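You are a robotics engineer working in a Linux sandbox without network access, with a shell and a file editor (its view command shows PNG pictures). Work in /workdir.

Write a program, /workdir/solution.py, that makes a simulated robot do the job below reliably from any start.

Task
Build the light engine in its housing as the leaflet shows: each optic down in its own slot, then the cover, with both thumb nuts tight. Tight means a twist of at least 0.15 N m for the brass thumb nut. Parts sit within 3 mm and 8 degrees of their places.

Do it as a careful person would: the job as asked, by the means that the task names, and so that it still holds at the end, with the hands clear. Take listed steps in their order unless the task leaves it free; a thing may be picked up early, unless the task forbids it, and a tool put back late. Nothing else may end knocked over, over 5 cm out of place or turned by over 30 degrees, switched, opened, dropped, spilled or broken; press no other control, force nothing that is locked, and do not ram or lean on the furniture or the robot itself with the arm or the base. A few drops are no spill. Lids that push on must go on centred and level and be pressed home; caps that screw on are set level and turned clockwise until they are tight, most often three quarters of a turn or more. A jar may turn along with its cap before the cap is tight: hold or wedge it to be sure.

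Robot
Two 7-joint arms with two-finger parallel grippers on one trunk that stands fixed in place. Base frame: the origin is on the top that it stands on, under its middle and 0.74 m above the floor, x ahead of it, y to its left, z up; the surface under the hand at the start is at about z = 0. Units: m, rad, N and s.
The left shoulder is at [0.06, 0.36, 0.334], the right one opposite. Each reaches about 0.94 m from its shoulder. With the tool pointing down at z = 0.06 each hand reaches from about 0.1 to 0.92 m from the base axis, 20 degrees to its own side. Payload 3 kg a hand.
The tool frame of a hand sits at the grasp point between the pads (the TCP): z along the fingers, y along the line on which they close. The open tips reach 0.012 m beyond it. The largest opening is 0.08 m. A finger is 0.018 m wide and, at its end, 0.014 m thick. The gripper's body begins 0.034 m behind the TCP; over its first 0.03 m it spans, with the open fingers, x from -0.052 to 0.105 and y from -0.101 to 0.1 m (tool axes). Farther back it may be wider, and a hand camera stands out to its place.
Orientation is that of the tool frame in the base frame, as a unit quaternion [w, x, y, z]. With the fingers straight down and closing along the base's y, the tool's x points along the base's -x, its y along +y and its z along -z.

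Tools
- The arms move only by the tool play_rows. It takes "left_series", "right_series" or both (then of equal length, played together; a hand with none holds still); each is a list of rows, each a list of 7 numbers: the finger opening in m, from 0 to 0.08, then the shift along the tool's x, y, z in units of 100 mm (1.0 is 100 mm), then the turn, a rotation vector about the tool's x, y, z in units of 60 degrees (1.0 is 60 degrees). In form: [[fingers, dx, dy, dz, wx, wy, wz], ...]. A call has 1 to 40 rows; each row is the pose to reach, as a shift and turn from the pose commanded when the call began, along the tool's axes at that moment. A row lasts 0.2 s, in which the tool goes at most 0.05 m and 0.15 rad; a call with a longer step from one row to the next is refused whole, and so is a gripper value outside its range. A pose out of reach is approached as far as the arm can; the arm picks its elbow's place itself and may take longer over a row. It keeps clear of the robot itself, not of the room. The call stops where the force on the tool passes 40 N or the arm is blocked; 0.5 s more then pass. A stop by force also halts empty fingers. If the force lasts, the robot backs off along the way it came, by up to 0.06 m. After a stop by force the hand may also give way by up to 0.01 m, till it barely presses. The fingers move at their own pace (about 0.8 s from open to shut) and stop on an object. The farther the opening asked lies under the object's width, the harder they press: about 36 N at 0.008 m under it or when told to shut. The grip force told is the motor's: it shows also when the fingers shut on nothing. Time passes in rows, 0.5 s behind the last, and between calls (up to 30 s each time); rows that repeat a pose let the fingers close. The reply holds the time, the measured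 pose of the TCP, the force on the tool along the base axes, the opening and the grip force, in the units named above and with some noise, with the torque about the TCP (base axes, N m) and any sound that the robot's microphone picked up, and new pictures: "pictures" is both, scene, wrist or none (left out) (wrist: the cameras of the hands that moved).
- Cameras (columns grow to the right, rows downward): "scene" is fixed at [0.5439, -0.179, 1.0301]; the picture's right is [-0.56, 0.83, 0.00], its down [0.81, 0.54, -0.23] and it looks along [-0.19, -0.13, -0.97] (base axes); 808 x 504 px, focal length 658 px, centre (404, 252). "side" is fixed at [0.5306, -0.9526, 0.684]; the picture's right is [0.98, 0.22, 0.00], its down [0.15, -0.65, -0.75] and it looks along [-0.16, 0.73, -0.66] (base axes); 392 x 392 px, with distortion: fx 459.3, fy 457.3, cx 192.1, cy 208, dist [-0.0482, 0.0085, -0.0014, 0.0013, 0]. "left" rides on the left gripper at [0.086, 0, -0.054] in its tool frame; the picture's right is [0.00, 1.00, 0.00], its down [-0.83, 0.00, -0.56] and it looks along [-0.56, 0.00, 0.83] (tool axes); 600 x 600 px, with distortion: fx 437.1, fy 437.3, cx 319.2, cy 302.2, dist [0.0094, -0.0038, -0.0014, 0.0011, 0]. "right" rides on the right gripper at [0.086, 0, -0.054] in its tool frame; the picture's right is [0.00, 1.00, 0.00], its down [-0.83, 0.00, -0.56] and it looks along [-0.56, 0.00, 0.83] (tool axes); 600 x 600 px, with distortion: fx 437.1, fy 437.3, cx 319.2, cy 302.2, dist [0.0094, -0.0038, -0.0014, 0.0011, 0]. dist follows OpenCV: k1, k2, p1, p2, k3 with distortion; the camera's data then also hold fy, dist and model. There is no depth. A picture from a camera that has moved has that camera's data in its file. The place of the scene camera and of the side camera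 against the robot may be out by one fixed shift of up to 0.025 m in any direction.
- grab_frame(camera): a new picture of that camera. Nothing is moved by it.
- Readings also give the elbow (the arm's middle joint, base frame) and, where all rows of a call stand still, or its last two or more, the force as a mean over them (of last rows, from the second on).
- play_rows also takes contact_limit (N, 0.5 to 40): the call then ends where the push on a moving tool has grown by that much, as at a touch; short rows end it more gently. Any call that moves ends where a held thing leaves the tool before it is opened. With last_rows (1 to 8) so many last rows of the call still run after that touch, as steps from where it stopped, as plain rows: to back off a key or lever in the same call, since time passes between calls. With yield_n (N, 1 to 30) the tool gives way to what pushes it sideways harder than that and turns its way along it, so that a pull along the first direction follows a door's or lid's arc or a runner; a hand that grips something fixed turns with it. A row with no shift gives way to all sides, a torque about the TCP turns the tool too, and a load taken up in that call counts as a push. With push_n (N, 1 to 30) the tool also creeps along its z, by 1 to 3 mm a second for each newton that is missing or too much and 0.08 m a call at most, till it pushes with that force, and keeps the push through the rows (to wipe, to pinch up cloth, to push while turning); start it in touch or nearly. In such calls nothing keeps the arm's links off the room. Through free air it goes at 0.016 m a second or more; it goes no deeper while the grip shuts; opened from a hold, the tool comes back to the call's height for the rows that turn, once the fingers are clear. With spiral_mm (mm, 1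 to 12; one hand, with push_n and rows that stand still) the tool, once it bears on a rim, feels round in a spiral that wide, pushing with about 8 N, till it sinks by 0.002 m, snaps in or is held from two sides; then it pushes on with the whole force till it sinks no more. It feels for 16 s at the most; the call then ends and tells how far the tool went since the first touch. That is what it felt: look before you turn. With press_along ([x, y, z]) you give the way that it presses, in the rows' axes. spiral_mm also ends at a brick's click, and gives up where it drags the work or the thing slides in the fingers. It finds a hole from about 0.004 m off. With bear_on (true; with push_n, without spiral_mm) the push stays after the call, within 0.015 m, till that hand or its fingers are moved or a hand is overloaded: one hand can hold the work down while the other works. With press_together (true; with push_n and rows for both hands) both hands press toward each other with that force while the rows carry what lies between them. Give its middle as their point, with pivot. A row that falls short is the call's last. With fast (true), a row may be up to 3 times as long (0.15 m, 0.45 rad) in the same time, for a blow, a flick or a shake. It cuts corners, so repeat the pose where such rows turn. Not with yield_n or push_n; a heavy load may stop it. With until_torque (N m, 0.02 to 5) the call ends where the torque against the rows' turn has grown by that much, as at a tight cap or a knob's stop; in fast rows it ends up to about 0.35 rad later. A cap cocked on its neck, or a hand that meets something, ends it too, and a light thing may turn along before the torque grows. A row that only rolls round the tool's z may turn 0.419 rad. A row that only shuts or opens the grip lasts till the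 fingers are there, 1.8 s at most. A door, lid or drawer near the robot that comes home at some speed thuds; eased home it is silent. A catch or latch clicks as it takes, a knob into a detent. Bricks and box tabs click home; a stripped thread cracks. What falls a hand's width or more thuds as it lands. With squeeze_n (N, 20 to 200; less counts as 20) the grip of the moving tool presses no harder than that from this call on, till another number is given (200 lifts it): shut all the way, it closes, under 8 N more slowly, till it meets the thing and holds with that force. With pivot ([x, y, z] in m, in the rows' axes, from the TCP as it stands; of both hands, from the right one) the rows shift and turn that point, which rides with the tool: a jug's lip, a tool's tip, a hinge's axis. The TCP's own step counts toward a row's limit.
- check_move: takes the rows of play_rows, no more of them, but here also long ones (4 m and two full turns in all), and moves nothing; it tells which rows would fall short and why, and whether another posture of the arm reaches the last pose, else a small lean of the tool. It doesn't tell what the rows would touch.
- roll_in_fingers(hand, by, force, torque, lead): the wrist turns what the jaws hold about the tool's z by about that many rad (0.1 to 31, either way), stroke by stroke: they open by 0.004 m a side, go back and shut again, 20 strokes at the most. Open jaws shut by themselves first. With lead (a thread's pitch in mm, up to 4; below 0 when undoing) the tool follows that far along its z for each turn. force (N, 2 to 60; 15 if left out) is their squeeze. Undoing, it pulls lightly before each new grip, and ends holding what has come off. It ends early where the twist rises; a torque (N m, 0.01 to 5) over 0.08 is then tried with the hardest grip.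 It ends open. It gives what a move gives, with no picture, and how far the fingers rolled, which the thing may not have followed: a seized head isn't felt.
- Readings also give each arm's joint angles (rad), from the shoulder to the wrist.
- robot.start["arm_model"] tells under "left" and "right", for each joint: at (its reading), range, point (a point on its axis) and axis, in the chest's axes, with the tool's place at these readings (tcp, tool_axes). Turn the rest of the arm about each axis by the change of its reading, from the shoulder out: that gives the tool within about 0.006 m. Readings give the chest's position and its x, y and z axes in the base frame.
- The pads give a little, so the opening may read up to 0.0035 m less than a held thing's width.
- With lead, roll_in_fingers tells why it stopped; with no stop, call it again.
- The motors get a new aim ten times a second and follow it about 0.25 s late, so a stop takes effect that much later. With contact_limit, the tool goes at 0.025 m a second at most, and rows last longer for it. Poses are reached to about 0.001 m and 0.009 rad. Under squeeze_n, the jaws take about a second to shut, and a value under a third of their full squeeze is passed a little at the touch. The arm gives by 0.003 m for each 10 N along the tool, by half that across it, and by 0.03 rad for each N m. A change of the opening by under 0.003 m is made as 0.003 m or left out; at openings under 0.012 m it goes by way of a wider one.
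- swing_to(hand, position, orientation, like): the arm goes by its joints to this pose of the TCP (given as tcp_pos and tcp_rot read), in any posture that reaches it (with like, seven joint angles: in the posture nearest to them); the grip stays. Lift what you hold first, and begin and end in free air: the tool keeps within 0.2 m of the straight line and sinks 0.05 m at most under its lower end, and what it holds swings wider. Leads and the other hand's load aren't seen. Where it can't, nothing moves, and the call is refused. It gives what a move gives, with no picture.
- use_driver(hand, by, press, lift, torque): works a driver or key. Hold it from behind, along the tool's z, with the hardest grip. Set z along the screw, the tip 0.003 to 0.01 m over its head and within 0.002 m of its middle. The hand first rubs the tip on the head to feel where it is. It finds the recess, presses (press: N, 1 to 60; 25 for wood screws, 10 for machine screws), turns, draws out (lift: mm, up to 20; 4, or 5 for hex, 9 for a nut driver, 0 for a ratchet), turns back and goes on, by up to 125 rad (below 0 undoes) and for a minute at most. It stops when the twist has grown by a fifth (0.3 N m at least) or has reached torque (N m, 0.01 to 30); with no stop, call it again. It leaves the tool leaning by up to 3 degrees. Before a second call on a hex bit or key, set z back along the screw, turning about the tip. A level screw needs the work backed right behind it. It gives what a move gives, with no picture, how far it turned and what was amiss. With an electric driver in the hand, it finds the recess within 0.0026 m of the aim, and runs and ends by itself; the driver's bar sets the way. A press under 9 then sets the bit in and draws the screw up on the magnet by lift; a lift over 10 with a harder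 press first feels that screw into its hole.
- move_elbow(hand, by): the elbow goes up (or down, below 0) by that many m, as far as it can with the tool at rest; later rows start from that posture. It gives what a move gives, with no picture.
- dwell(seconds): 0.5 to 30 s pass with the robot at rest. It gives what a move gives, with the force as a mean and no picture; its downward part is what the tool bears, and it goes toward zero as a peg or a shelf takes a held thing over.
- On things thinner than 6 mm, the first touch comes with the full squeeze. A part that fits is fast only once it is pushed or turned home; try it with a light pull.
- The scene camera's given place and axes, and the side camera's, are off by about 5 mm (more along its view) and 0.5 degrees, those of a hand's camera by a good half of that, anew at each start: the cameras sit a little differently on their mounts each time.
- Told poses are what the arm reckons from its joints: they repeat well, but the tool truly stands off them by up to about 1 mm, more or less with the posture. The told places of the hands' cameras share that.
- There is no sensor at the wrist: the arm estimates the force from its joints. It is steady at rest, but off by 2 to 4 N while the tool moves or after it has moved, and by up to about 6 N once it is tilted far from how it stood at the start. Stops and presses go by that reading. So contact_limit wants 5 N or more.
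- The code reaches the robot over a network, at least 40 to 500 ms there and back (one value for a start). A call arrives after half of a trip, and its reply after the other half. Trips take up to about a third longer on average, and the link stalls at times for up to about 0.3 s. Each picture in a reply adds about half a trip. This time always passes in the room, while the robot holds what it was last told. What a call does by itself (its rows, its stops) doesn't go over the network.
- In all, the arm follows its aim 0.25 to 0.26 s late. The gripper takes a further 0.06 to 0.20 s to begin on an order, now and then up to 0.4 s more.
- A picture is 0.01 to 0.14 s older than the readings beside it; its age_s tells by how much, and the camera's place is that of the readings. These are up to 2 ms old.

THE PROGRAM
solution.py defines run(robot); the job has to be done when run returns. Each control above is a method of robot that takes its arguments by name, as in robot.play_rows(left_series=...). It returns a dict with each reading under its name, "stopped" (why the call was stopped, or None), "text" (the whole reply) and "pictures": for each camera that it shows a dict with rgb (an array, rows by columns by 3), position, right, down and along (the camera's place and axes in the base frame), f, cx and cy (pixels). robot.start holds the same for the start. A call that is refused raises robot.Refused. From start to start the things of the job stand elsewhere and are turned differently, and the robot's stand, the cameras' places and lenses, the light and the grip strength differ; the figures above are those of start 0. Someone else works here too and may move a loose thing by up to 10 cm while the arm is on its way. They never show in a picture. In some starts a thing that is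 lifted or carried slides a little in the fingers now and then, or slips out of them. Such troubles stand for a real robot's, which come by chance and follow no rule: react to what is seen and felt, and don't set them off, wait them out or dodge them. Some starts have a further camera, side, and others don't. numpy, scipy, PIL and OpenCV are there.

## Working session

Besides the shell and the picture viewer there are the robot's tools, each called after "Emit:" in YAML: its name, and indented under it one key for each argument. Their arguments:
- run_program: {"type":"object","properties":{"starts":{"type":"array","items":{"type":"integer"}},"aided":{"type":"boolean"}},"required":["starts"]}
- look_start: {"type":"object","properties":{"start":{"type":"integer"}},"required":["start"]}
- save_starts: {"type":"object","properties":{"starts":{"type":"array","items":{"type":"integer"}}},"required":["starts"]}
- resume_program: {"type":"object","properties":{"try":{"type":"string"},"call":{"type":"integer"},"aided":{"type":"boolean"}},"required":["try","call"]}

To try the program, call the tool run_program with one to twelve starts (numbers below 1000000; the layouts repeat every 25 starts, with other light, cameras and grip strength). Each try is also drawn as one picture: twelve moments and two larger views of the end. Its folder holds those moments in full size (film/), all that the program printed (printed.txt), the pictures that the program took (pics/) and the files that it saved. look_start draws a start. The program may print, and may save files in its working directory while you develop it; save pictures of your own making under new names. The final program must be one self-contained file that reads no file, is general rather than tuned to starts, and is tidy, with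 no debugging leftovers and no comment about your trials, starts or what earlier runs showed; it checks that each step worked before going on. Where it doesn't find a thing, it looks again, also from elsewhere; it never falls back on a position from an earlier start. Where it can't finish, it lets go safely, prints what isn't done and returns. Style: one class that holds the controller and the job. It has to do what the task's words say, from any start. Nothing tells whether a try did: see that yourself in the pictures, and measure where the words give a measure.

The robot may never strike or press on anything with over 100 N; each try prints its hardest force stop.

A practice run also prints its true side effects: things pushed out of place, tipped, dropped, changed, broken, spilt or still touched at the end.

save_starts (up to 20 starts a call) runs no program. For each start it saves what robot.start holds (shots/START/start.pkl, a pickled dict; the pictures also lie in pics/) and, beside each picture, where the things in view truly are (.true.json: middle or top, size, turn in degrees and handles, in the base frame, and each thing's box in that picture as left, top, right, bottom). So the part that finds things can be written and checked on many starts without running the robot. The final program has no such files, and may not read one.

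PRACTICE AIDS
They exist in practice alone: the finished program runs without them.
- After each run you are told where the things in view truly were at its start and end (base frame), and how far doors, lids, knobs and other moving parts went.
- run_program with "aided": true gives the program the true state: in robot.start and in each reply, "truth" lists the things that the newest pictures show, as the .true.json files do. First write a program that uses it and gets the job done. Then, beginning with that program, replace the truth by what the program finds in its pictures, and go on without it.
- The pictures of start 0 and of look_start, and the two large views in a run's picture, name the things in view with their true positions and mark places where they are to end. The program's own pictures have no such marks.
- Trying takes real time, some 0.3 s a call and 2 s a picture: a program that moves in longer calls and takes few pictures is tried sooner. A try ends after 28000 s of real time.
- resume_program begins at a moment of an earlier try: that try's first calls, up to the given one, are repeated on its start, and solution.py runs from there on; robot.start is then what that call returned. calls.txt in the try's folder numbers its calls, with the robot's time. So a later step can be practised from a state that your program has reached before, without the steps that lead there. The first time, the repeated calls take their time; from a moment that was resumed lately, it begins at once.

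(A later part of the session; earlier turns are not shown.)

```bash
cd /workdir && cat src/a_geom.py src/b_shapes.py
```

```text
"""Builds the light engine: sixteen optics into their slots, the cover, two thumb nuts.

Every thing is described by a few convex solids. These serve to find it in a
picture, to fit its outline there, and to keep hands and loads clear of it.
Lengths are in millimetres, angles in degrees, poses are 4 x 4 matrices.
"""

from contextlib import suppress
from functools import lru_cache
from itertools import product
from types import SimpleNamespace as Record

import cv2
import numpy as np
from numpy.linalg import inv, norm
from scipy.optimize import least_squares
from scipy.spatial.transform import Rotation

# ---------------------------------------------------------------- geometry

CORNERS = np.array(list(product((-1.0, 1.0), repeat=3)))
DOWN = np.diag([-1.0, 1.0, -1.0, 1.0])


def shift(x=0.0, y=0.0, z=0.0):
    pose = np.eye(4)
    pose[:3, 3] = x, y, z
    return pose


def turn(axis, degrees):
    i, j = {"x": (1, 2), "y": (2, 0), "z": (0, 1)}[axis]
    cos, sin = np.cos(np.radians(degrees)), np.sin(np.radians(degrees))
    pose = np.eye(4)
    pose[i, i], pose[i, j], pose[j, i], pose[j, j] = cos, -sin, sin, cos
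    return pose


def level(x, y, z=0.0, yaw=0.0):
    return shift(x, y, z) @ turn("z", yaw)


def nudge(step):
    """The pose of a shift and a rotation vector, given as six numbers."""
    pose = shift(*step[:3])
    pose[:3, :3] = Rotation.from_rotvec(step[3:], degrees=True).as_matrix()
    return pose


def step_of(pose):
    return np.r_[pose[:3, 3], Rotation.from_matrix(pose[:3, :3]).as_rotvec(degrees=True)]


def between(start, goal, pace=40.0):
    """Poses along the straight way to the goal, one for each row of a move."""
    step = step_of(inv(start) @ goal)
    count = int(max(norm(step[:3]) / pace, norm(step[3:]) / 8)) + 1
    return [start @ nudge(step * (index + 1) / count) for index in range(count)]


def carry(pose, points):
    return np.asarray(points) @ pose[:3, :3].T + pose[:3, 3]


def unit(vectors):
    return vectors / np.sqrt(np.square(vectors).sum(axis=-1, keepdims=True) + 1e-18)


def yaw_of(pose):
    return np.degrees(np.arctan2(pose[1, 0], pose[0, 0]))


def slant(pose):
    return np.degrees(np.arccos(np.clip(pose[2, 2], -1, 1)))


def distance(a, b):
    return norm(a[:3, 3] - b[:3, 3])


def angle(a, b):
    return np.degrees(np.arccos(np.clip((np.sum(a[:3, :3] * b[:3, :3]) - 1) / 2, -1, 1)))


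def boxes_of(shape, pose):
    """Boxes are a pair of arrays: their poses and their half sizes."""
    return pose @ shape.frames, shape.halves


def joined(groups):
    groups = [(np.zeros((0, 4, 4)), np.zeros((0, 3))), *groups]
    return np.concatenate([g[0] for g in groups]), np.concatenate([g[1] for g in groups])


def lowest(frames, halves):
    return np.min(frames[:, 2, 3] - np.sum(np.abs(frames[:, 2, :3]) * halves, axis=1))


def clearance(these, those, enough=40.0):
    """A lower bound of the gap between two sets of boxes, by separating axes."""
    (frames_a, halves_a), (frames_b, halves_b) = these, those
    apart = frames_a[:, None, :3, 3] - frames_b[None, :, :3, 3]
    outside = np.abs(np.einsum("abi,bij->abj", apart, frames_b[:, :3, :3])) - halves_b
    rough = norm(np.maximum(outside, 0), axis=2) - norm(halves_a, axis=1)[:, None]
    a, b = np.nonzero(rough < enough)
    if not len(a):
        return enough
    axes_a, axes_b = frames_a[a, :3, :3], frames_b[b, :3, :3]
    rows_a, rows_b = axes_a.transpose(0, 2, 1), axes_b.transpose(0, 2, 1)
    crossed = np.cross(rows_a[:, :, None], rows_b[:, None]).reshape(-1, 9, 3)
    axes = np.concatenate([rows_a, rows_b, unit(crossed + 1e-7)], axis=1)
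    gaps = (np.abs(axes @ apart[a, b, :, None])
            - np.abs(axes @ axes_a) @ halves_a[a, :, None]
            - np.abs(axes @ axes_b) @ halves_b[b, :, None])
    return min(enough, gaps.max(axis=(1, 2)).min())


def blocked(eye, points, boxes, margin=0.0):
    """Tells for each box and each point whether the box stands between it and the eye."""
    result = np.zeros((len(boxes[0]), len(points)), bool)
    rays = (points - eye).T
    for row, frame, half in zip(result, *boxes):
        origin = ((eye - frame[:3, 3]) @ frame[:3, :3])[:, None]
        pace = 1 / (frame[:3, :3].T @ rays + 1e-9)
        middle, spread = -origin * pace, (half + margin)[:, None] * np.abs(pace)
        enters, leaves = (middle - spread).max(axis=0), (middle + spread).min(axis=0)
        row[:] = (enters < leaves) & (enters < 1) & (leaves > 0)
    return result


# ---------------------------------------------------------------- shapes

# Colours are ratios to the colour of the table.
BLACK, DARK, GREY, WHITE = (.22, .22, .22), (.4, .4, .4), (.85, .87, .85), (1.45, 1.45, 1.45)
SILVER, GLASS, CYAN = (1.3, 1.32, 1.28), (1.2, 1.3, 1.3), (1.25, 1.38, 1.4)
BEIGE, BRASS = (1.2, 1.15, 1.05), (1.65, 1.3, .48)
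RED, GREEN, BLUE = (1.25, .28, .28), (.28, .8, .36), (.25, .45, .95)
ORANGE, PINK = (1.1, .5, .25), (1.4, .65, .9)
YELLOW, PURPLE = (1.4, 1.15, .25), (.65, .35, 1.0)


def solid(frame, half, points, colour, outline):
    """outline tells what shows of the solid's outline: None, all of it ("plain"),
    its long "sides", or the long sides of "bright" paint on a darker ground.
    """
    return Record(frame=frame, half=np.array(half, float), points=carry(frame, points),
                  colour=colour, outline=outline)


def block(xs, ys, zs, colour=GREY, outline=None, bevel=0.0, at=np.eye(4)):
    low, high = np.sort([xs, ys, zs]).T
    half = (high - low) / 2
    points = np.concatenate([CORNERS * (half - bevel * (1 - axis)) for axis in np.eye(3)])
    return solid(at @ shift(*(low + half)), half, np.unique(points, axis=0), colour, outline)


def drum(radius, zs, colour=GREY, outline=None, at=np.eye(4)):
    half = (zs[1] - zs[0]) / 2
    points = [(radius * np.cos(a), radius * np.sin(a), z)
              for a in np.radians(np.arange(0, 360, 10)) for z in (-half, half)]
    return solid(at @ shift(z=zs[0] + half), (radius, radius, half), points, colour, outline)


def column(radius, zs, at=np.eye(4)):
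    """An eight-sided stand-in for a round obstacle."""
    return [block(span(2 * radius), span(.83 * radius), zs, at=at @ turn("z", yaw))
            for yaw in (0, 45, 90, 135)]


def span(size):
    return -size / 2, size / 2


def shape(solids, period=360):
    """period is the turn about z after which the shape looks the same; 0 if it is round."""
    points = np.concatenate([s.points for s in solids])
    return Record(solids=solids, period=period, points=points,
                  middle=(points.min(axis=0) + points.max(axis=0)) / 2,
                  frames=np.array([s.frame for s in solids]),
                  halves=np.array([s.half for s in solids]),
                  cores=np.array([s.half * ((.7, .7, 1) if len(s.points) > 24 else 1) for s in solids]))


# Flat optics: width, thickness and colour.
PLATES = {
    "red panel": (28, 6, RED), "green panel": (28, 6, GREEN), "blue panel": (28, 6, BLUE),
    "mirror": (42, 5, SILVER), "relay lens": (28, 6, ORANGE),
    "pink splitter": (42, 5, PINK), "yellow splitter": (42, 5, YELLOW),
    "lens array": (36, 6, GLASS), "ultraviolet filter": (36, 5, PURPLE),
    "condenser": (36, 8, BLACK), "converter": (36, 8, BRASS),
}
FLOOR, GUIDE_TOP, POST_TOP, STUD_TOP = 12.0, 27.0, 50.5, 63.0
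COVER_THICKNESS = 4.0
# A nut meets its thread at this height over the cover; it is held at NUT_PINCH over its foot.
THREAD_HEIGHT, THREAD_PITCH, NUT_PINCH = 4.8, .8, 16.5

# The leaflet's steps in order, each with its place in the housing. The housing's
# origin lies under the prism; x runs away from the lamp, y away from the objective.
STEPS = [
    ("prism", level(0, 0, FLOOR)),
    ("red panel", level(24, 0, FLOOR, 90)),
    ("green panel", level(0, 24, FLOOR)),
    ("blue panel", level(-24, 0, FLOOR, 90)),
    ("mirror", level(-53, 0, FLOOR, -45)),
    ("mirror", level(53, 0, FLOOR, 45)),
    ("mirror", level(53, 68, FLOOR, -45)),
    ("relay lens", level(53, 34, FLOOR)),
    ("pink splitter", level(0, 68, FLOOR, -45)),
    ("yellow splitter", level(-53, 68, FLOOR, -45)),
    ("lens array", level(-170, 68, FLOOR, 90)),
    ("lens array", level(-146, 68, FLOOR, 90)),
    ("ultraviolet filter", level(-194, 68, FLOOR, 90)),
    ("condenser", level(-96, 68, FLOOR, 90)),
    ("converter", level(-122, 68, FLOOR, 90)),
    ("objective", level(0, -53, FLOOR)),
    ("cover", level(-62, 68, POST_TOP)),
    ("nut", level(-211, 68, POST_TOP + COVER_THICKNESS)),
    ("nut", level(87, 68, POST_TOP + COVER_THICKNESS)),
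]

# The rack has a holder made to measure for each flat optic.
RACK_ROWS = {
    -33: ("mirror", "green panel", "lens array", "pink splitter", "relay lens",
          "ultraviolet filter", "mirror"),
    33: ("condenser", "red panel", "yellow splitter", "lens array", "blue panel",
         "mirror", "converter"),
}
HOLDERS = [(name, level(x, 32 * (index - 3), 8))
           for x, row in RACK_ROWS.items() for index, name in enumerate(row)]


def guides(width, thickness, height, at, colour):
    return [block((side * (width / 2 - 3.7), side * (width / 2 + 3.3)), span(thickness + 6.6),
                  (0, height), colour, at=at) for side in (-1, 1)]


def plate_solids(name, at=np.eye(4)):
    width, thickness, colour = PLATES[name]
    if "panel" in name:
        windows = [block(span(19), (y, y), (11, 26), WHITE, "sides", at=at) for y in span(thickness + .2)]
        return [block(span(width), span(thickness), (0, 37), WHITE, "plain", 1.3, at),
                block(span(18), span(4.6), (35, 51), colour, "plain", 1, at), *windows]
    return [block(span(width), span(thickness), (0, 38), colour, "plain", .8, at)]


def housing_shape():
    solids = [block((-232, 109), (37, 99), (0, 8), WHITE, bevel=1.2),
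              block((-82, 82), (-75, 37), (0, 8), WHITE, bevel=1.2),
              block((-219, 96), (41, 95), (8, FLOOR), DARK),
              block((-79, 79), (-33, 41), (8, FLOOR), DARK),
              block((-26, 26), (-75, -33), (8, FLOOR), DARK, "plain", .5)]
    walls = [((-219, 96), (92, 95)), ((-219, -76), (41, 44)), ((76, 96), (41, 44)),
             ((-79, -76), (-33, 41)), ((76, 79), (-33, 41)),
             ((-79, -27), (-33, -30)), ((27, 79), (-33, -30))]
    solids += [block(xs, ys, (FLOOR, 22), BLACK) for xs, ys in walls]
    beams = [((-189, -176), (67, 69), WHITE), ((-164, -152), (67, 69), WHITE),
             ((-140, -129), (67, 69), WHITE), ((-115, -103), (67, 69), WHITE),
             ((-89, -62), (67, 69), WHITE), ((-44, -9), (67, 69), YELLOW),
             ((9, 44), (67, 69), RED), ((-54, -52), (9, 59), BLUE), ((-1, 1), (30, 59), GREEN),
             ((52, 54), (9, 28), RED), ((52, 54), (40, 59), RED),
             ((-44, -30), (-1, 1), BLUE), ((30, 44), (-1, 1), RED)]
    solids += [block(xs, ys, (FLOOR + .1, FLOOR + .1), colour, "bright") for xs, ys, colour in beams]
    for name, place in STEPS:
        if name in PLATES:
            width, thickness, colour = PLATES[name]
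            solids += guides(width, thickness, GUIDE_TOP - FLOOR, place, DARK)
            if colour is not BLACK:
                solids.append(block(span(width), span(thickness + 3), (.2, .2), colour, "bright", at=place))
        elif name == "nut":
            foot = shift(*place[:2, 3])
            solids += [drum(6.5, (FLOOR, POST_TOP), DARK, at=foot),
                       drum(2.5, (POST_TOP, STUD_TOP), SILVER, at=foot)]
    solids += guides(44, 5, 12, level(0, -25, FLOOR), DARK)
    solids += [block((8.3, 16.3), (8.3, 16.3), (FLOOR, 19), DARK, at=turn("z", yaw))
               for yaw in (0, 90, 180, 270)]
    return shape(solids)


def rack_shape():
    solids = [block(span(128), span(224), (0, 8), BEIGE, "plain", 1.2)]
    for name, place in HOLDERS:
        solids += guides(*PLATES[name][:2], 9, place, BEIGE)
    return shape(solids)


@lru_cache(maxsize=256)
def hand_shape(gap):
    """The gripper in the tool frame: the fingers first, then its body and camera."""
    fingers = [block(span(width), (side * (gap / 2 + inner), side * (gap / 2 + outer)), zs)
               for side in (-1, 1)
               for width, inner, outer, zs in ((18, 0, 14.5, (-7, 12)), (19, 8, 20, (-15, -7)),
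                                               (21, 10, 25, (-24, -15)), (21, 10, 27, (-36, -24)))]
    body = [block(span(42), span(202), (-50, -34)), block(span(50), span(206), (-125, -50)),
            block((-52, 0), span(38), (-88, -42)),
            block((-16, 16), span(34), (-24, 3), at=HAND_CAMERA),
            block((20, 92), span(14), (-100, -68))]
    return Record(frames=np.array([s.frame for s in fingers + body]),
                  halves=np.array([s.half for s in fingers + body]))


FINGER_BOXES = 8
CAMERA_TILT = 34.0
HAND_CAMERA = shift(86, 0, -54) @ turn("y", -CAMERA_TILT)
HOUSING, RACK = housing_shape(), rack_shape()
EASEL = shift(z=6) @ turn("x", 57)
LEAFLET = shape([block(span(420), (0, 297), (-2, 0), outline="plain", at=EASEL)])
MAST = shape(column(50, (0, 50)) + column(46, (50, 88))
             + [block((-112, 76), span(58), (88, 110)),
                block(span(36), span(36), (0, 900), at=shift(z=105) @ turn("y", -13))])
OUT_OF_BOUNDS = shape([block(span(4000), (460, 900), (0, 1500))])
ARM_BASE = shape(column(76, (0, 60)) + column(68, (60, 240)) + column(120, (240, 400))
                 + [block((-155, 0), span(190), (0, 80))])


# A pinch of this cost serves to shift a part on the bench, but not to build it in.
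MAKESHIFT = 25.0


def pinch(point, axis, width, cost=0.0):
    """A way to hold a part: the pads meet at the point, closing along the axis."""
    return Record(point=np.array(point, float), axis=np.array(axis, float), width=width, cost=cost)


def part_kinds():
    """For each kind of part its shape, its pinches and how deep it sinks into its place."""
    across, through = (1, 0, 0), (0, 1, 0)
    kinds = {}
    for name, (width, thickness, _) in PLATES.items():
        height, thickness = (50, 4.4) if "panel" in name else (30, thickness)
        pinches = [pinch((0, y, 29), across, width, abs(y)) for y in (0, -3, 3)]
        pinches += [pinch((x, 0, height), through, thickness, 12 + abs(x)) for x in (0, -3, 3)]
        pinches += [pinch((x, 0, height + 4), through, thickness, MAKESHIFT) for x in (0, -8, 8)]
        kinds[name] = Record(shape=shape(plate_solids(name), 180), pinches=pinches, depth=15)
    cross = [block(span(33), span(1), (34.1, 34.1), PINK, "sides", at=turn("z", yaw)) for yaw in (45, 135)]
    kinds["prism"] = Record(
        shape=shape([block(span(26), span(26), (0, 34), CYAN, "plain", .8), *cross], 90),
        pinches=[pinch((0, 0, 26), axis, 26) for axis in (across, through)], depth=7)
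    barrel = shift(z=20) @ turn("x", -90)
    kinds["objective"] = Record(
        shape=shape([block(span(44), (25.5, 30.5), (0, 40), GREY, "plain", .8),
                     drum(13.25, (8.7, 25.5), BLACK, "sides", barrel),
                     drum(15, (-9, 8.7), BLACK, "sides", barrel),
                     drum(16, (-5.8, -4.2), SILVER, "plain", barrel),
                     drum(16.75, (-30, -9), DARK, "plain", barrel),
                     block(span(20), (-18, -11.5), (0, 7), BLACK, "plain", .8)]),
        pinches=[pinch((0, -15, 22), across, 33.5), pinch((0, 28, 32), across, 44, 10),
                 pinch((0, .25, 26), through, 60.5, MAKESHIFT)], depth=12)
    ribs = [block(span(260), (side * 17, side * 19), (COVER_THICKNESS, 6.5), DARK) for side in (-1, 1)]
    kinds["cover"] = Record(
        shape=shape([block(span(316), span(46), (0, COVER_THICKNESS), DARK, "plain"),
                     block(span(70), span(10), (COVER_THICKNESS, 18), DARK, "plain", 1.5), *ribs], 180),
        pinches=[pinch((x, 0, 19.5), through, 10, abs(x) / 2) for x in (0, -13, 13, -26, 26)]
        + [pinch((0, 0, 18), across, 70, MAKESHIFT)], depth=12.5)
    kinds["nut"] = Record(
        shape=shape([drum(7, (0, 5), BRASS, "plain"), drum(11, (5, 16), BRASS, "plain"),
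                     drum(11, (16, 16.1), BRASS, "plain"), drum(2.3, (16.1, 16.2), BLACK, "plain")], 0),
        pinches=[pinch((0, 0, z), turn("z", yaw)[:3, 0], 22, cost)
                 for z, cost, pace in ((NUT_PINCH, 0, 30), (20.5, MAKESHIFT, 15))
                 for yaw in range(0, 180, pace)], depth=3.7)
    return kinds


KINDS = part_kinds()
```

```bash
cd /workdir && cat src/c_vision.py src/d_arm.py
```

```text
# ---------------------------------------------------------------- vision


def project(view, points, frame=None):
    """Pixels of points in the base frame."""
    frame = view.frame if frame is None else frame
    local = (points - frame[:3, 3]) @ frame[:3, :3]
    depth = np.maximum(local[..., 2], 1.0)
    x, y = local[..., 0] / depth, local[..., 1] / depth
    k1, k2, p1, p2, k3 = view.dist
    u, v = np.clip(x, -1, 1), np.clip(y, -1, 1)
    r = u * u + v * v
    gain = 1 + r * (k1 + r * (k2 + r * k3))
    return np.stack([view.fx * (x * gain + 2 * p1 * u * v + p2 * (r + 2 * u * u)) + view.cx,
                     view.fy * (y * gain + p1 * (r + 2 * v * v) + 2 * p2 * u * v) + view.cy], axis=-1)


def inside(view, pixels, border=3):
    size = np.array(view.image.shape[1::-1])
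    return ((pixels > border) & (pixels < size - 1 - border)).all(axis=-1)


def colours_at(image, pixels):
    return cv2.remap(image, pixels.astype(np.float32), None, cv2.INTER_LINEAR,
                     borderMode=cv2.BORDER_REPLICATE)


def tones(ratios):
    """Lightness and two hues, all of them zero for the bare table."""
    red, green, blue = np.moveaxis(np.log((np.asarray(ratios, np.float32) + .25) / 1.25), -1, 0)
    return np.stack([(red + green + blue) / 3, 2 * (red - green), red + green - 2 * blue], axis=-1)


def table_colour(view, covered):
    """The commonest colour of the bench in front of the robot."""
    points = np.array(list(product(range(100, 600, 10), range(-450, 450, 10), [0.0])))
    points = points[inside(view, project(view, points))]
    points = points[~blocked(view.frame[:3, 3], points, covered).any(axis=0)]
    colours = colours_at(view.image, project(view, points)[None]) if len(points) > 50 else view.image
    return np.median(colours, axis=(0, 1)) + .1


def plan_view(view, centre, radius, cell, covered):
    """The picture laid onto the table, as tones; what the covered boxes hide is blanked."""
    steps = np.arange(-int(radius / cell), int(radius / cell) + 1) * cell
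    grid = np.stack(np.broadcast_arrays(centre[0] + steps, centre[1] + steps[:, None], 0.0), axis=-1)
    eye = view.frame[:3, 3]
    pixels = project(view, grid)
    seen = inside(view, pixels) & (norm(grid[..., :2] - eye[:2], axis=-1) < 1.7 * eye[2])
    thin = max(1, round(4 / cell))
    clear = seen[::thin, ::thin].copy()
    clear[clear] = ~blocked(eye, grid[::thin, ::thin][clear], covered, 3.0).any(axis=0)
    seen &= np.kron(clear, np.ones((thin, thin), bool))[:len(steps), :len(steps)]
    if seen.sum() < 100:
        return None
    blur = max(.4, .4 * cell * view.fx / eye[2])
    flat = colours_at(cv2.GaussianBlur(view.image, (0, 0), blur), pixels)
    values = tones(flat / view.table)
    bare = seen & (np.abs(values[..., 0]) < .4) & (norm(values[..., 1:], axis=-1) < .12)
    window = (int(120 / cell),) * 2
    share = cv2.blur(bare.astype(np.float32), window)[..., None]
    values -= cv2.blur(values * bare[..., None], window) / (share + .02)
    return Record(values=values * seen[..., None], grid=grid, cell=cell, eye=eye, seen=seen)


def sketch(form, pose, plan, anchor, half):
    """Draws a shape as the plan view would show it; gives its tones and the area around it."""
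    image = np.zeros((2 * half + 1, 2 * half + 1, 4), np.float32)
    eye = plan.eye
    points = carry(pose, form.points)
    cast = eye[:2] + (points[:, :2] - eye[:2]) * eye[2] / np.maximum(eye[2] - points[:, 2:], 20)
    pixels = np.round(((cast - anchor) / plan.cell + half) * 16).astype(np.int32)
    cuts = np.cumsum([len(s.points) for s in form.solids])[:-1]
    groups, heights = np.split(pixels, cuts), np.split(points[:, 2], cuts)
    lit, shaded = tones(np.multiply.outer([1, .55], [s.colour for s in form.solids])).tolist()
    centres = carry(pose, form.frames[:, :3, 3])
    for index in np.argsort(centres[:, 2] - .001 * norm(centres - eye, axis=1)):
        corners = groups[index]
        if form.solids[index].outline == "plain":
            cv2.fillConvexPoly(image, cv2.convexHull(corners), (*shaded[index], 1), cv2.LINE_8, 4)
            corners = corners[heights[index] > heights[index].max() - 2]
        cv2.fillConvexPoly(image, cv2.convexHull(corners), (*lit[index], 1), cv2.LINE_8, 4)
    area = cv2.dilate(image[..., 3], cv2.getStructuringElement(cv2.MORPH_ELLIPSE, (9, 9)))
    return cv2.GaussianBlur(image[..., :3], (0, 0), .6), area


def detect(view, form, centre, radius, covered, rest=np.eye(4), sweep=360):
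    """Seeks a shape that lies on the table as in rest, turned by up to sweep degrees.

    Gives (likeness, pose) pairs, the best first.
    """
    points = carry(rest, form.points)
    size, height = norm(points[:, :2], axis=1).max(), min(points[:, 2].max(), 50)
    cell = float(np.clip(size / 20, 1.5, 5))
    half = int((size + 1.2 * points[:, 2].max()) / cell) + 6
    tile = int(np.clip(3 * cell * view.frame[2, 3] / height, 20, 250) / cell)
    plan = plan_view(view, centre, radius + (half + 2) * cell, cell, covered)
    if plan is None:
        return []
    energy = np.sum(plan.values ** 2, axis=-1)
    weight = np.where(plan.seen, 1, min(1, 30 / size)).astype(np.float32)
    stir = cv2.blur(energy, (int(size / cell) + 1,) * 2)
    last = len(energy) - half - 1

    def match(row, col, reach, yaws):
        top, left = max(row - reach, half), max(col - reach, half)
        window = np.s_[top - half:min(row + reach, last) + half + 1,
                       left - half:min(col + reach, last) + half + 1]
        anchor, found = plan.grid[row, col, :2], []
        for yaw in yaws:
            image, area = sketch(form, level(*anchor, 0, yaw) @ rest, plan, anchor, half)
            shared = cv2.matchTemplate(plan.values[window], image, cv2.TM_CCORR)
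            total = (cv2.matchTemplate(energy[window], area, cv2.TM_CCORR)
                     + cv2.matchTemplate(weight[window], np.sum(image ** 2, axis=-1), cv2.TM_CCORR))
            _, best, _, (x, y) = cv2.minMaxLoc(2 * shared / total)
            found.append((best, top + y, left + x, yaw))
        return max(found)

    pace = float(np.clip(1200 / size, 7.5, 22.5))
    starts = range(min(half + tile, len(energy) // 2), last + tile, 2 * tile)
    turns = np.arange(0, np.clip(form.period, 1, sweep), pace)
    rough = [match(min(row, last), min(col, last), tile, turns)
             for row, col in product(starts, repeat=2)
             if stir[max(row - tile, 0):row + tile, max(col - tile, 0):col + tile].max() > .012]
    results = []
    for _, row, col, yaw in sorted(rough, reverse=True)[:4]:
        likeness, row, col, yaw = match(row, col, 6, yaw + pace * np.linspace(-.75, .75, 7))
        results.append((likeness, level(*plan.grid[row, col], yaw) @ rest))
    return sorted(results, key=lambda result: -result[0])


def detect_leaflet(views, housing):
    """The pose behind the housing with paper on the sheet's lower half and none around it."""
    dice = np.random.default_rng(0)
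    spots = dice.uniform((-260, -50, 0), (260, 150, 0), (500, 3))
    on_sheet, spots = (np.abs(spots[:, 0]) < 210) & (spots[:, 1] > 0), carry(EASEL, spots)
    maps = []
    for view in views:
        light, red, yellow = np.moveaxis(tones(cv2.blur(view.image, (3, 3)) / view.table), -1, 0)
        paper, table = (yellow > .15) & (np.abs(red) < .3), (yellow < .08) & (np.abs(light) < .25)
        maps.append(np.pad(np.dstack([paper, table])[1:-1, 1:-1], ((1, 1), (1, 1), (0, 0))))
    best = np.array([-60.0, 190, 0, 0])
    for scale in (1, .4, .15, .05):
        trials = best + scale * dice.standard_normal((1000, 4)) * (80, 60, 0, 8)
        points = np.array([carry(housing @ level(*trial), spots) for trial in trials])
        paper, table = np.moveaxis(sum(colours_at(np.float32(marks), project(view, points))
                                       for view, marks in zip(views, maps)), -1, 0)
        best = trials[np.argmax(np.where(on_sheet, paper - .5 * table, -paper).sum(axis=1))]
    return housing @ level(*best)


def outline_samples(view, form, pose, covered):
    """Visible points on the outlines of a shape's solids, with their outward normals."""
    points, tangents, owners = [], [], []
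    for index, piece in enumerate(form.solids):
        if not piece.outline:
            continue
        corners = project(view, carry(pose, piece.points))
        ring = cv2.convexHull(corners.astype(np.float32), returnPoints=False)[:, 0]
        starts, ends = piece.points[ring], piece.points[np.roll(ring, -1)]
        lengths = norm(ends - starts, axis=1)
        pitch = 4 * distance(pose @ piece.frame, view.frame) / view.fx
        marks = np.arange(pitch / 2, lengths.sum(), pitch)
        side = np.searchsorted(np.cumsum(lengths), marks)
        share = ((np.cumsum(lengths)[side] - marks) / lengths[side])[:, None]
        keep = (lengths[side] > 11.5) | (piece.outline == "plain")
        points.append((starts[side] * share + ends[side] * (1 - share))[keep])
        tangents.append(unit(ends - starts)[side][keep])
        owners.append(np.full(keep.sum(), index))
    points, tangents, owners = map(np.concatenate, (points, tangents, owners))
    world, eye = carry(pose, points), view.frame[:3, 3]
    pixels = project(view, world)
    normals = unit(project(view, carry(pose, points + tangents)) - pixels)[:, ::-1] * (1, -1)
    own = blocked(eye, world, boxes_of(form, pose), -.05)
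    own[owners, np.arange(len(owners))] = False
    keep = inside(view, pixels) & ~own.any(axis=0) & ((world - eye) @ view.frame[:3, 2] > 20)
    keep[keep] = ~blocked(eye, world[keep] + 2 * unit(eye - world[keep]), covered, .5).any(axis=0)
    return Record(points=points[keep], tangents=tangents[keep], pixels=pixels[keep], normals=normals[keep],
                  outlines=np.array([s.outline for s in form.solids])[owners[keep]],
                  colours=np.array([s.colour for s in form.solids])[owners[keep]])


def hues_agree(view, samples):
    """Tells for each sample whether the picture has the solid's hue just inside the outline."""
    seen = colours_at(view.image, samples.pixels[:, None] - np.c_[2:5] * samples.normals[:, None])
    seen, painted = tones(seen.mean(axis=1) / view.table)[:, 1:], tones(samples.colours)[:, 1:]
    misses = [norm(seen - depth * painted, axis=1) for depth in np.arange(.4, 1.9, .2)]
    return (np.min(misses, axis=0) < .4) | (samples.outlines != "plain")


def edge_strengths(view, samples, offsets):
    """How sharply the picture changes at each offset along each sample's normal."""
    reach = np.r_[offsets[0] - 1, offsets[0] - .5, offsets, offsets[-1] + .5, offsets[-1] + 1]
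    line = samples.pixels[:, None] + reach[:, None] * samples.normals[:, None]
    along = (samples.normals[:, ::-1] * (1, -1))[:, None]
    profile = np.mean([colours_at(view.image, line + k * along) for k in (-2, -1, 0, 1, 2)], axis=0)
    profile = np.sqrt(profile / view.table + .1)
    change = profile[:, :-4] - profile[:, 4:]
    lighter = change.mean(axis=2)
    strength = np.sqrt(lighter ** 2 + 2 * np.sum((change - lighter[..., None]) ** 2, axis=2))
    return np.where((samples.outlines == "bright")[:, None] & (lighter < 0), 0, strength)


def edge_peaks(strength, offsets):
    """The exact offset of each local maximum, and its worth from 0 to 1."""
    before, here, after = strength[:, :-2], strength[:, 1:-1], strength[:, 2:]
    peak = (here >= before) & (here > after) & (here > .012)
    exact = offsets[1:-1] + .25 * (before - after) / np.minimum(before - 2 * here + after, -1e-6) * peak
    rival = cv2.dilate(here, np.ones((1, 13), np.uint8))
    return exact, peak * here / (here + .03) * np.sqrt(here / (rival + 1e-6))


def fit(views, form, pose, slack, covered, axes=np.eye(4)):
    """Moves a shape until its outline lies on the edges in the pictures.

    slack holds the doubt about the pose along and about the given axes. The result
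    tells the pose, the share of the outline that met an edge, and the matches.
    """
    pivot = axes.copy()
    pivot[:3, 3] = carry(pose, form.middle)
    slack = np.asarray(slack, float)
    dice = np.random.default_rng(0)
    step, result = np.zeros(6), Record(pose=pose, support=0.0, proof=0.0, share=0.0, count=0, matches=[])
    for stage in range(4):
        current = pivot @ nudge(step * slack) @ inv(pivot) @ pose
        seen = [(v, outline_samples(v, form, current, joined([covered, v.robot]))) for v in views]
        seen = [(view, samples) for view, samples in seen if len(samples.points)]
        if sum(len(samples.points) for _, samples in seen) < 12:
            return result
        moves = [pivot @ nudge((step + .01 * e) * slack) @ inv(pivot) @ pose for e in np.eye(6)]
        slopes = np.concatenate([
            np.stack([np.sum((project(view, carry(m, s.points)) - s.pixels) * s.normals, axis=1)
                      for m in moves], axis=1) * 100 for view, s in seen])
        spread = (1.0, .3, 0, 0)[stage]
        reach = int(np.clip(2.5 * spread * norm(slopes, axis=1).max(), 6, 60))
        offsets = np.arange(-reach, reach + .1, .5)
        exact, worth = edge_peaks(np.concatenate([edge_strengths(*pair, offsets) for pair in seen]), offsets)
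        rows, change = np.arange(len(worth)), np.zeros(6)
        for scale, blur in ((spread, 1.8), (spread / 3, 1.2), (spread / 8, .8)) if spread else ():
            field = np.max([np.roll(worth, k, axis=1) * np.exp(-(k / 2 / blur) ** 2 / 2)
                            for k in range(-8, 9)], axis=0)
            field[:, [0, -1]] = 0
            trials = np.vstack([change, change + scale * dice.standard_normal((3000, 6))])
            some = rows[::len(rows) // 300 + 1]
            cells = np.clip(np.round(2 * (trials @ slopes[some].T + reach)) - 1, 0, worth.shape[1] - 1)
            merit = field[some, cells.astype(int)].mean(axis=1)
            change = trials[np.argmax(merit - .004 * np.sum((step + trials)[:, slack > 0] ** 2, axis=1))]
        for width in (1.5, 1.0, .7, .7):
            misses = exact - (slopes @ change)[:, None]
            best = np.argmax(worth * np.exp(-(misses / (2 * width)) ** 2 / 2), axis=1)
            miss, target = misses[rows, best], exact[rows, best]
            weight = worth[rows, best] / (1 + (miss / width) ** 2) ** 2
            normal = slopes.T @ (slopes * weight[:, None]) + np.eye(6)
            change = np.linalg.solve(normal, slopes.T @ (weight * target) - step)
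        step = step + change
    met = (np.abs(miss) < 1.2) & (worth[rows, best] > .3)
    cuts = np.cumsum([len(samples.points) for _, samples in seen])[:-1]
    matches = [Record(view=view, points=s.points[ok], normals=s.normals[ok],
                      pixels=(s.pixels + offset[:, None] * s.normals)[ok])
               for (view, s), ok, offset in zip(seen, np.split(met, cuts), np.split(target, cuts))]
    telling = [1 - colours_at(view.mask, s.pixels[None])[0] for view, s in seen]
    sure = np.array([weight @ (ok & hues_agree(*pair)) for weight, ok, pair in zip(telling, np.split(met, cuts), seen)])
    told = np.array([weight.sum() for weight in telling])
    share = .7 * sure.sum() / (told.sum() + 10) + .3 * np.min((sure + 5) / (told + 8))
    return Record(pose=pivot @ nudge(step * slack) @ inv(pivot) @ pose, support=met.mean(),
                  proof=told.sum() * (share - .45), share=share, count=len(met), matches=matches)


# ---------------------------------------------------------------- arms

STAND_OFF, LIFT, SLIDE = 45.0, 34.0, 14.0


def polar(arm, pose):
    """A tool pose as bearing and radius from the shoulder, height, wrist twist and lean."""
    x, y = pose[:2, 3] - arm.shoulder[:2]
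    bearing = np.degrees(np.arctan2(y, x))
    local = turn("z", -bearing) @ pose @ DOWN
    lean = unit(np.array([-local[1, 2], local[0, 2], 0])) * slant(local)
    twist = (yaw_of(nudge([0, 0, 0, *-lean]) @ local) - arm.twist + 180) % 360 - 180
    return np.array([bearing, np.hypot(x, y), pose[2, 3], twist, *lean[:2]])


def from_polar(arm, place):
    bearing, radius, height, twist, *lean = place
    return (level(*arm.shoulder[:2], 0, bearing) @ nudge([radius, 0, height, *lean, 0])
            @ turn("z", twist + arm.twist) @ DOWN)


def arc(arm, start, goal):
    """Poses between two polar places, two for each row of a move."""
    change = goal - start
    length = norm([np.radians(change[0]) * max(start[1], goal[1]), *change[1:3]])
    leaning = np.radians(norm(start[4:]) + norm(goal[4:]))
    spin = abs(change[0] + change[3]) + norm(change[4:]) + abs(change[0]) * leaning
    count = 2 * int(np.ceil(max(length / 44, spin / 8)))
    return [from_polar(arm, start + change * (index + 1) / count) for index in range(count)]


def posture(arm, pose):
    """Where wrist and elbow are for a tool pose, with the elbow up.

    The strain is 0 for a pose in easy reach and rises to 1 where a joint is at its end.
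    """
    axis = pose[:3, 2]
    top = pose[:3, 3] - 207 * axis
    ahead = forearm = unit((top - arm.shoulder) * (1, 1, 0))
    for _ in range(3):
        heading = forearm + .7 * ahead
        offset = unit(heading - (heading @ axis) * axis)
        wrist = top - 88 * offset
        stretch, along = norm(wrist - arm.shoulder), unit(wrist - arm.shoulder)
        up = unit((0, 0, 1) - along[2] * along)
        run = min((327 ** 2 - 393 ** 2 + stretch ** 2) / (2 * stretch), 327)
        rise = np.sqrt(max(327 ** 2 - run ** 2, 0))
        dip = np.arctan2(rise, stretch - run) + np.radians(12)
        forearm = np.cos(dip) * along - np.sin(dip) * up
    bend = np.degrees(np.arctan2(forearm @ offset, forearm @ axis))
    twist = np.degrees(np.arctan2(-offset @ pose[:3, 1], -offset @ pose[:3, 0]))
    strain = max(0, (236 - stretch) / 18, (stretch - 660) / 45, (-15 - bend) / 15,
                 (abs((twist - arm.twist + 180) % 360 - 180) - 125) / 30)
    return Record(wrist=wrist, elbow=arm.shoulder + run * along + rise * up, strain=strain)


def strain(arm, *poses):
    return max(posture(arm, pose).strain for pose in poses)


def limb(start, end, radius):
    along = unit(end - start)
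    across = unit(np.cross(along, (.01, .02, 1)))
    frame = shift(*(start + end) / 2)
    frame[:3, :3] = np.transpose([along, across, np.cross(along, across)])
    return frame[None], np.array([[norm(end - start) / 2 + .7 * radius, radius, radius]])


def link_boxes(arm, pose, elbow=None):
    """The links of an arm; unless it is given, the elbow is taken to be up."""
    joints = posture(arm, pose)
    elbow = joints.elbow if elbow is None else elbow
    return joined([limb(*carry(pose, [(0, 0, -165), (0, 0, -250)]), 65),
                   limb(joints.wrist, elbow, 75), limb(elbow, arm.shoulder, 75)])


def arm_boxes(arm, pose, gap, elbow):
    return joined([boxes_of(hand_shape(gap), pose), link_boxes(arm, pose, elbow)])


def effort(arm, tool, gap, gap_at):
    """How awkward it is for an arm to take or leave something at a pose."""
    worst = strain(arm, tool, tool @ shift(z=-STAND_OFF), shift(z=LIFT) @ tool)
    if worst >= 1:
        return np.inf
    free = min(gap_at(tool @ shift(z=-back), gap) for back in (0, 20))
    return 20 * worst + 25 / free if free > .9 else np.inf


def route(arm, start, goal, gap_at):
    """A free way that rises, swings round the shoulder and sinks to the goal.

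    Low ways that rise and sink straight are tried first, then ever wider detours.
    """
    limits = [(end, gap_at(end) - 1) for end in (start, goal)]
    strained = max(1, strain(arm, start) + .2)

    def free(pose, margin):
        needed = min(gap + .2 * norm((pose - end)[:2, 3]) + .1 * angle(pose, end) for end, gap in limits)
        return strain(arm, pose) < strained and gap_at(pose) >= min(needed, margin)

    def passable(here, there, margin):
        poses = arc(arm, here, there)[::-1]
        return all(free(pose, margin) for first in (0, 2, 1, 3) for pose in poses[first::4])

    ends = np.array([polar(arm, start), polar(arm, goal)])
    dice, reached = np.random.default_rng(0), ([], [])
    for scatter, height in product(np.arange(0, 1.2, .1) ** .5, (0, 100, 125, 160, 220, 320, 440)):
        margin = 10 - 5 * scatter
        tops = ends + scatter * (dice.standard_normal((2, 6)) * (9, 70, 0, 0, 0, 0)
                                 + dice.uniform(0, .5, (2, 6)) * (ends[::-1] - ends))
        tops[:, 2] = np.maximum(ends[:, 2], height)
        for side, top in enumerate(tops):
            if not passable(ends[side], top, margin):
                continue
            reached[side].append(top)
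            for other in sorted(reached[1 - side][::-1], key=lambda place: abs(place[2] - top[2]))[:3]:
                if passable(top, other, margin):
                    stops = [ends[0], *((other, top) if side else (top, other)), ends[1]]
                    legs = [arc(arm, *pair) for pair in zip(stops, stops[1:])]
                    return [pose for leg in legs for pose in leg[1::2] + leg[-1:]] or [goal]
    return None


def camera_pose(target, heading, tilt, range_):
    """The tool pose that puts the target in the middle of the hand's picture."""
    return level(*target, heading) @ DOWN @ turn("y", tilt) @ inv(
        shift(*carry(HAND_CAMERA, (0, 0, range_))))


def grips_of(part, pose, final):
    """The tool poses in a part's frame that can hold it as it lies, each with its cost."""
    steepest = 60 if not final else 0 if part.name == "nut" else 30
    pinches = [hold for hold in KINDS[part.name].pinches if hold.cost < MAKESHIFT or not final]
    for hold, sign, tilt in product(pinches, (1, -1), range(-steepest, steepest + 1, 15)):
        grip = level(*hold.point, np.degrees(np.arctan2(-sign * hold.axis[0], sign * hold.axis[1])))
        tool, hand = pose @ grip @ DOWN @ turn("y", tilt), hand_shape(hold.width + 2)
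        if slant(tool @ DOWN) < 62:
            frames, halves = boxes_of(hand, tool)
            tool = shift(z=max(0, 1.5 - lowest(frames[:FINGER_BOXES], halves[:FINGER_BOXES]))) @ tool
            for raised in (shift(z=rise) @ tool for rise in range(5)):
                if not part.form.period or clearance(boxes_of(hand, raised), boxes_of(part.form, pose)) > .9:
                    yield Record(pose=inv(pose) @ raised, width=hold.width, cost=hold.cost + .5 * abs(tilt))
                    break


def likes_of(part, pose):
    """The poses in which a part looks the same as in the given one."""
    return [pose @ turn("z", yaw) for yaw in range(0, 360, part.form.period or 30)]
```

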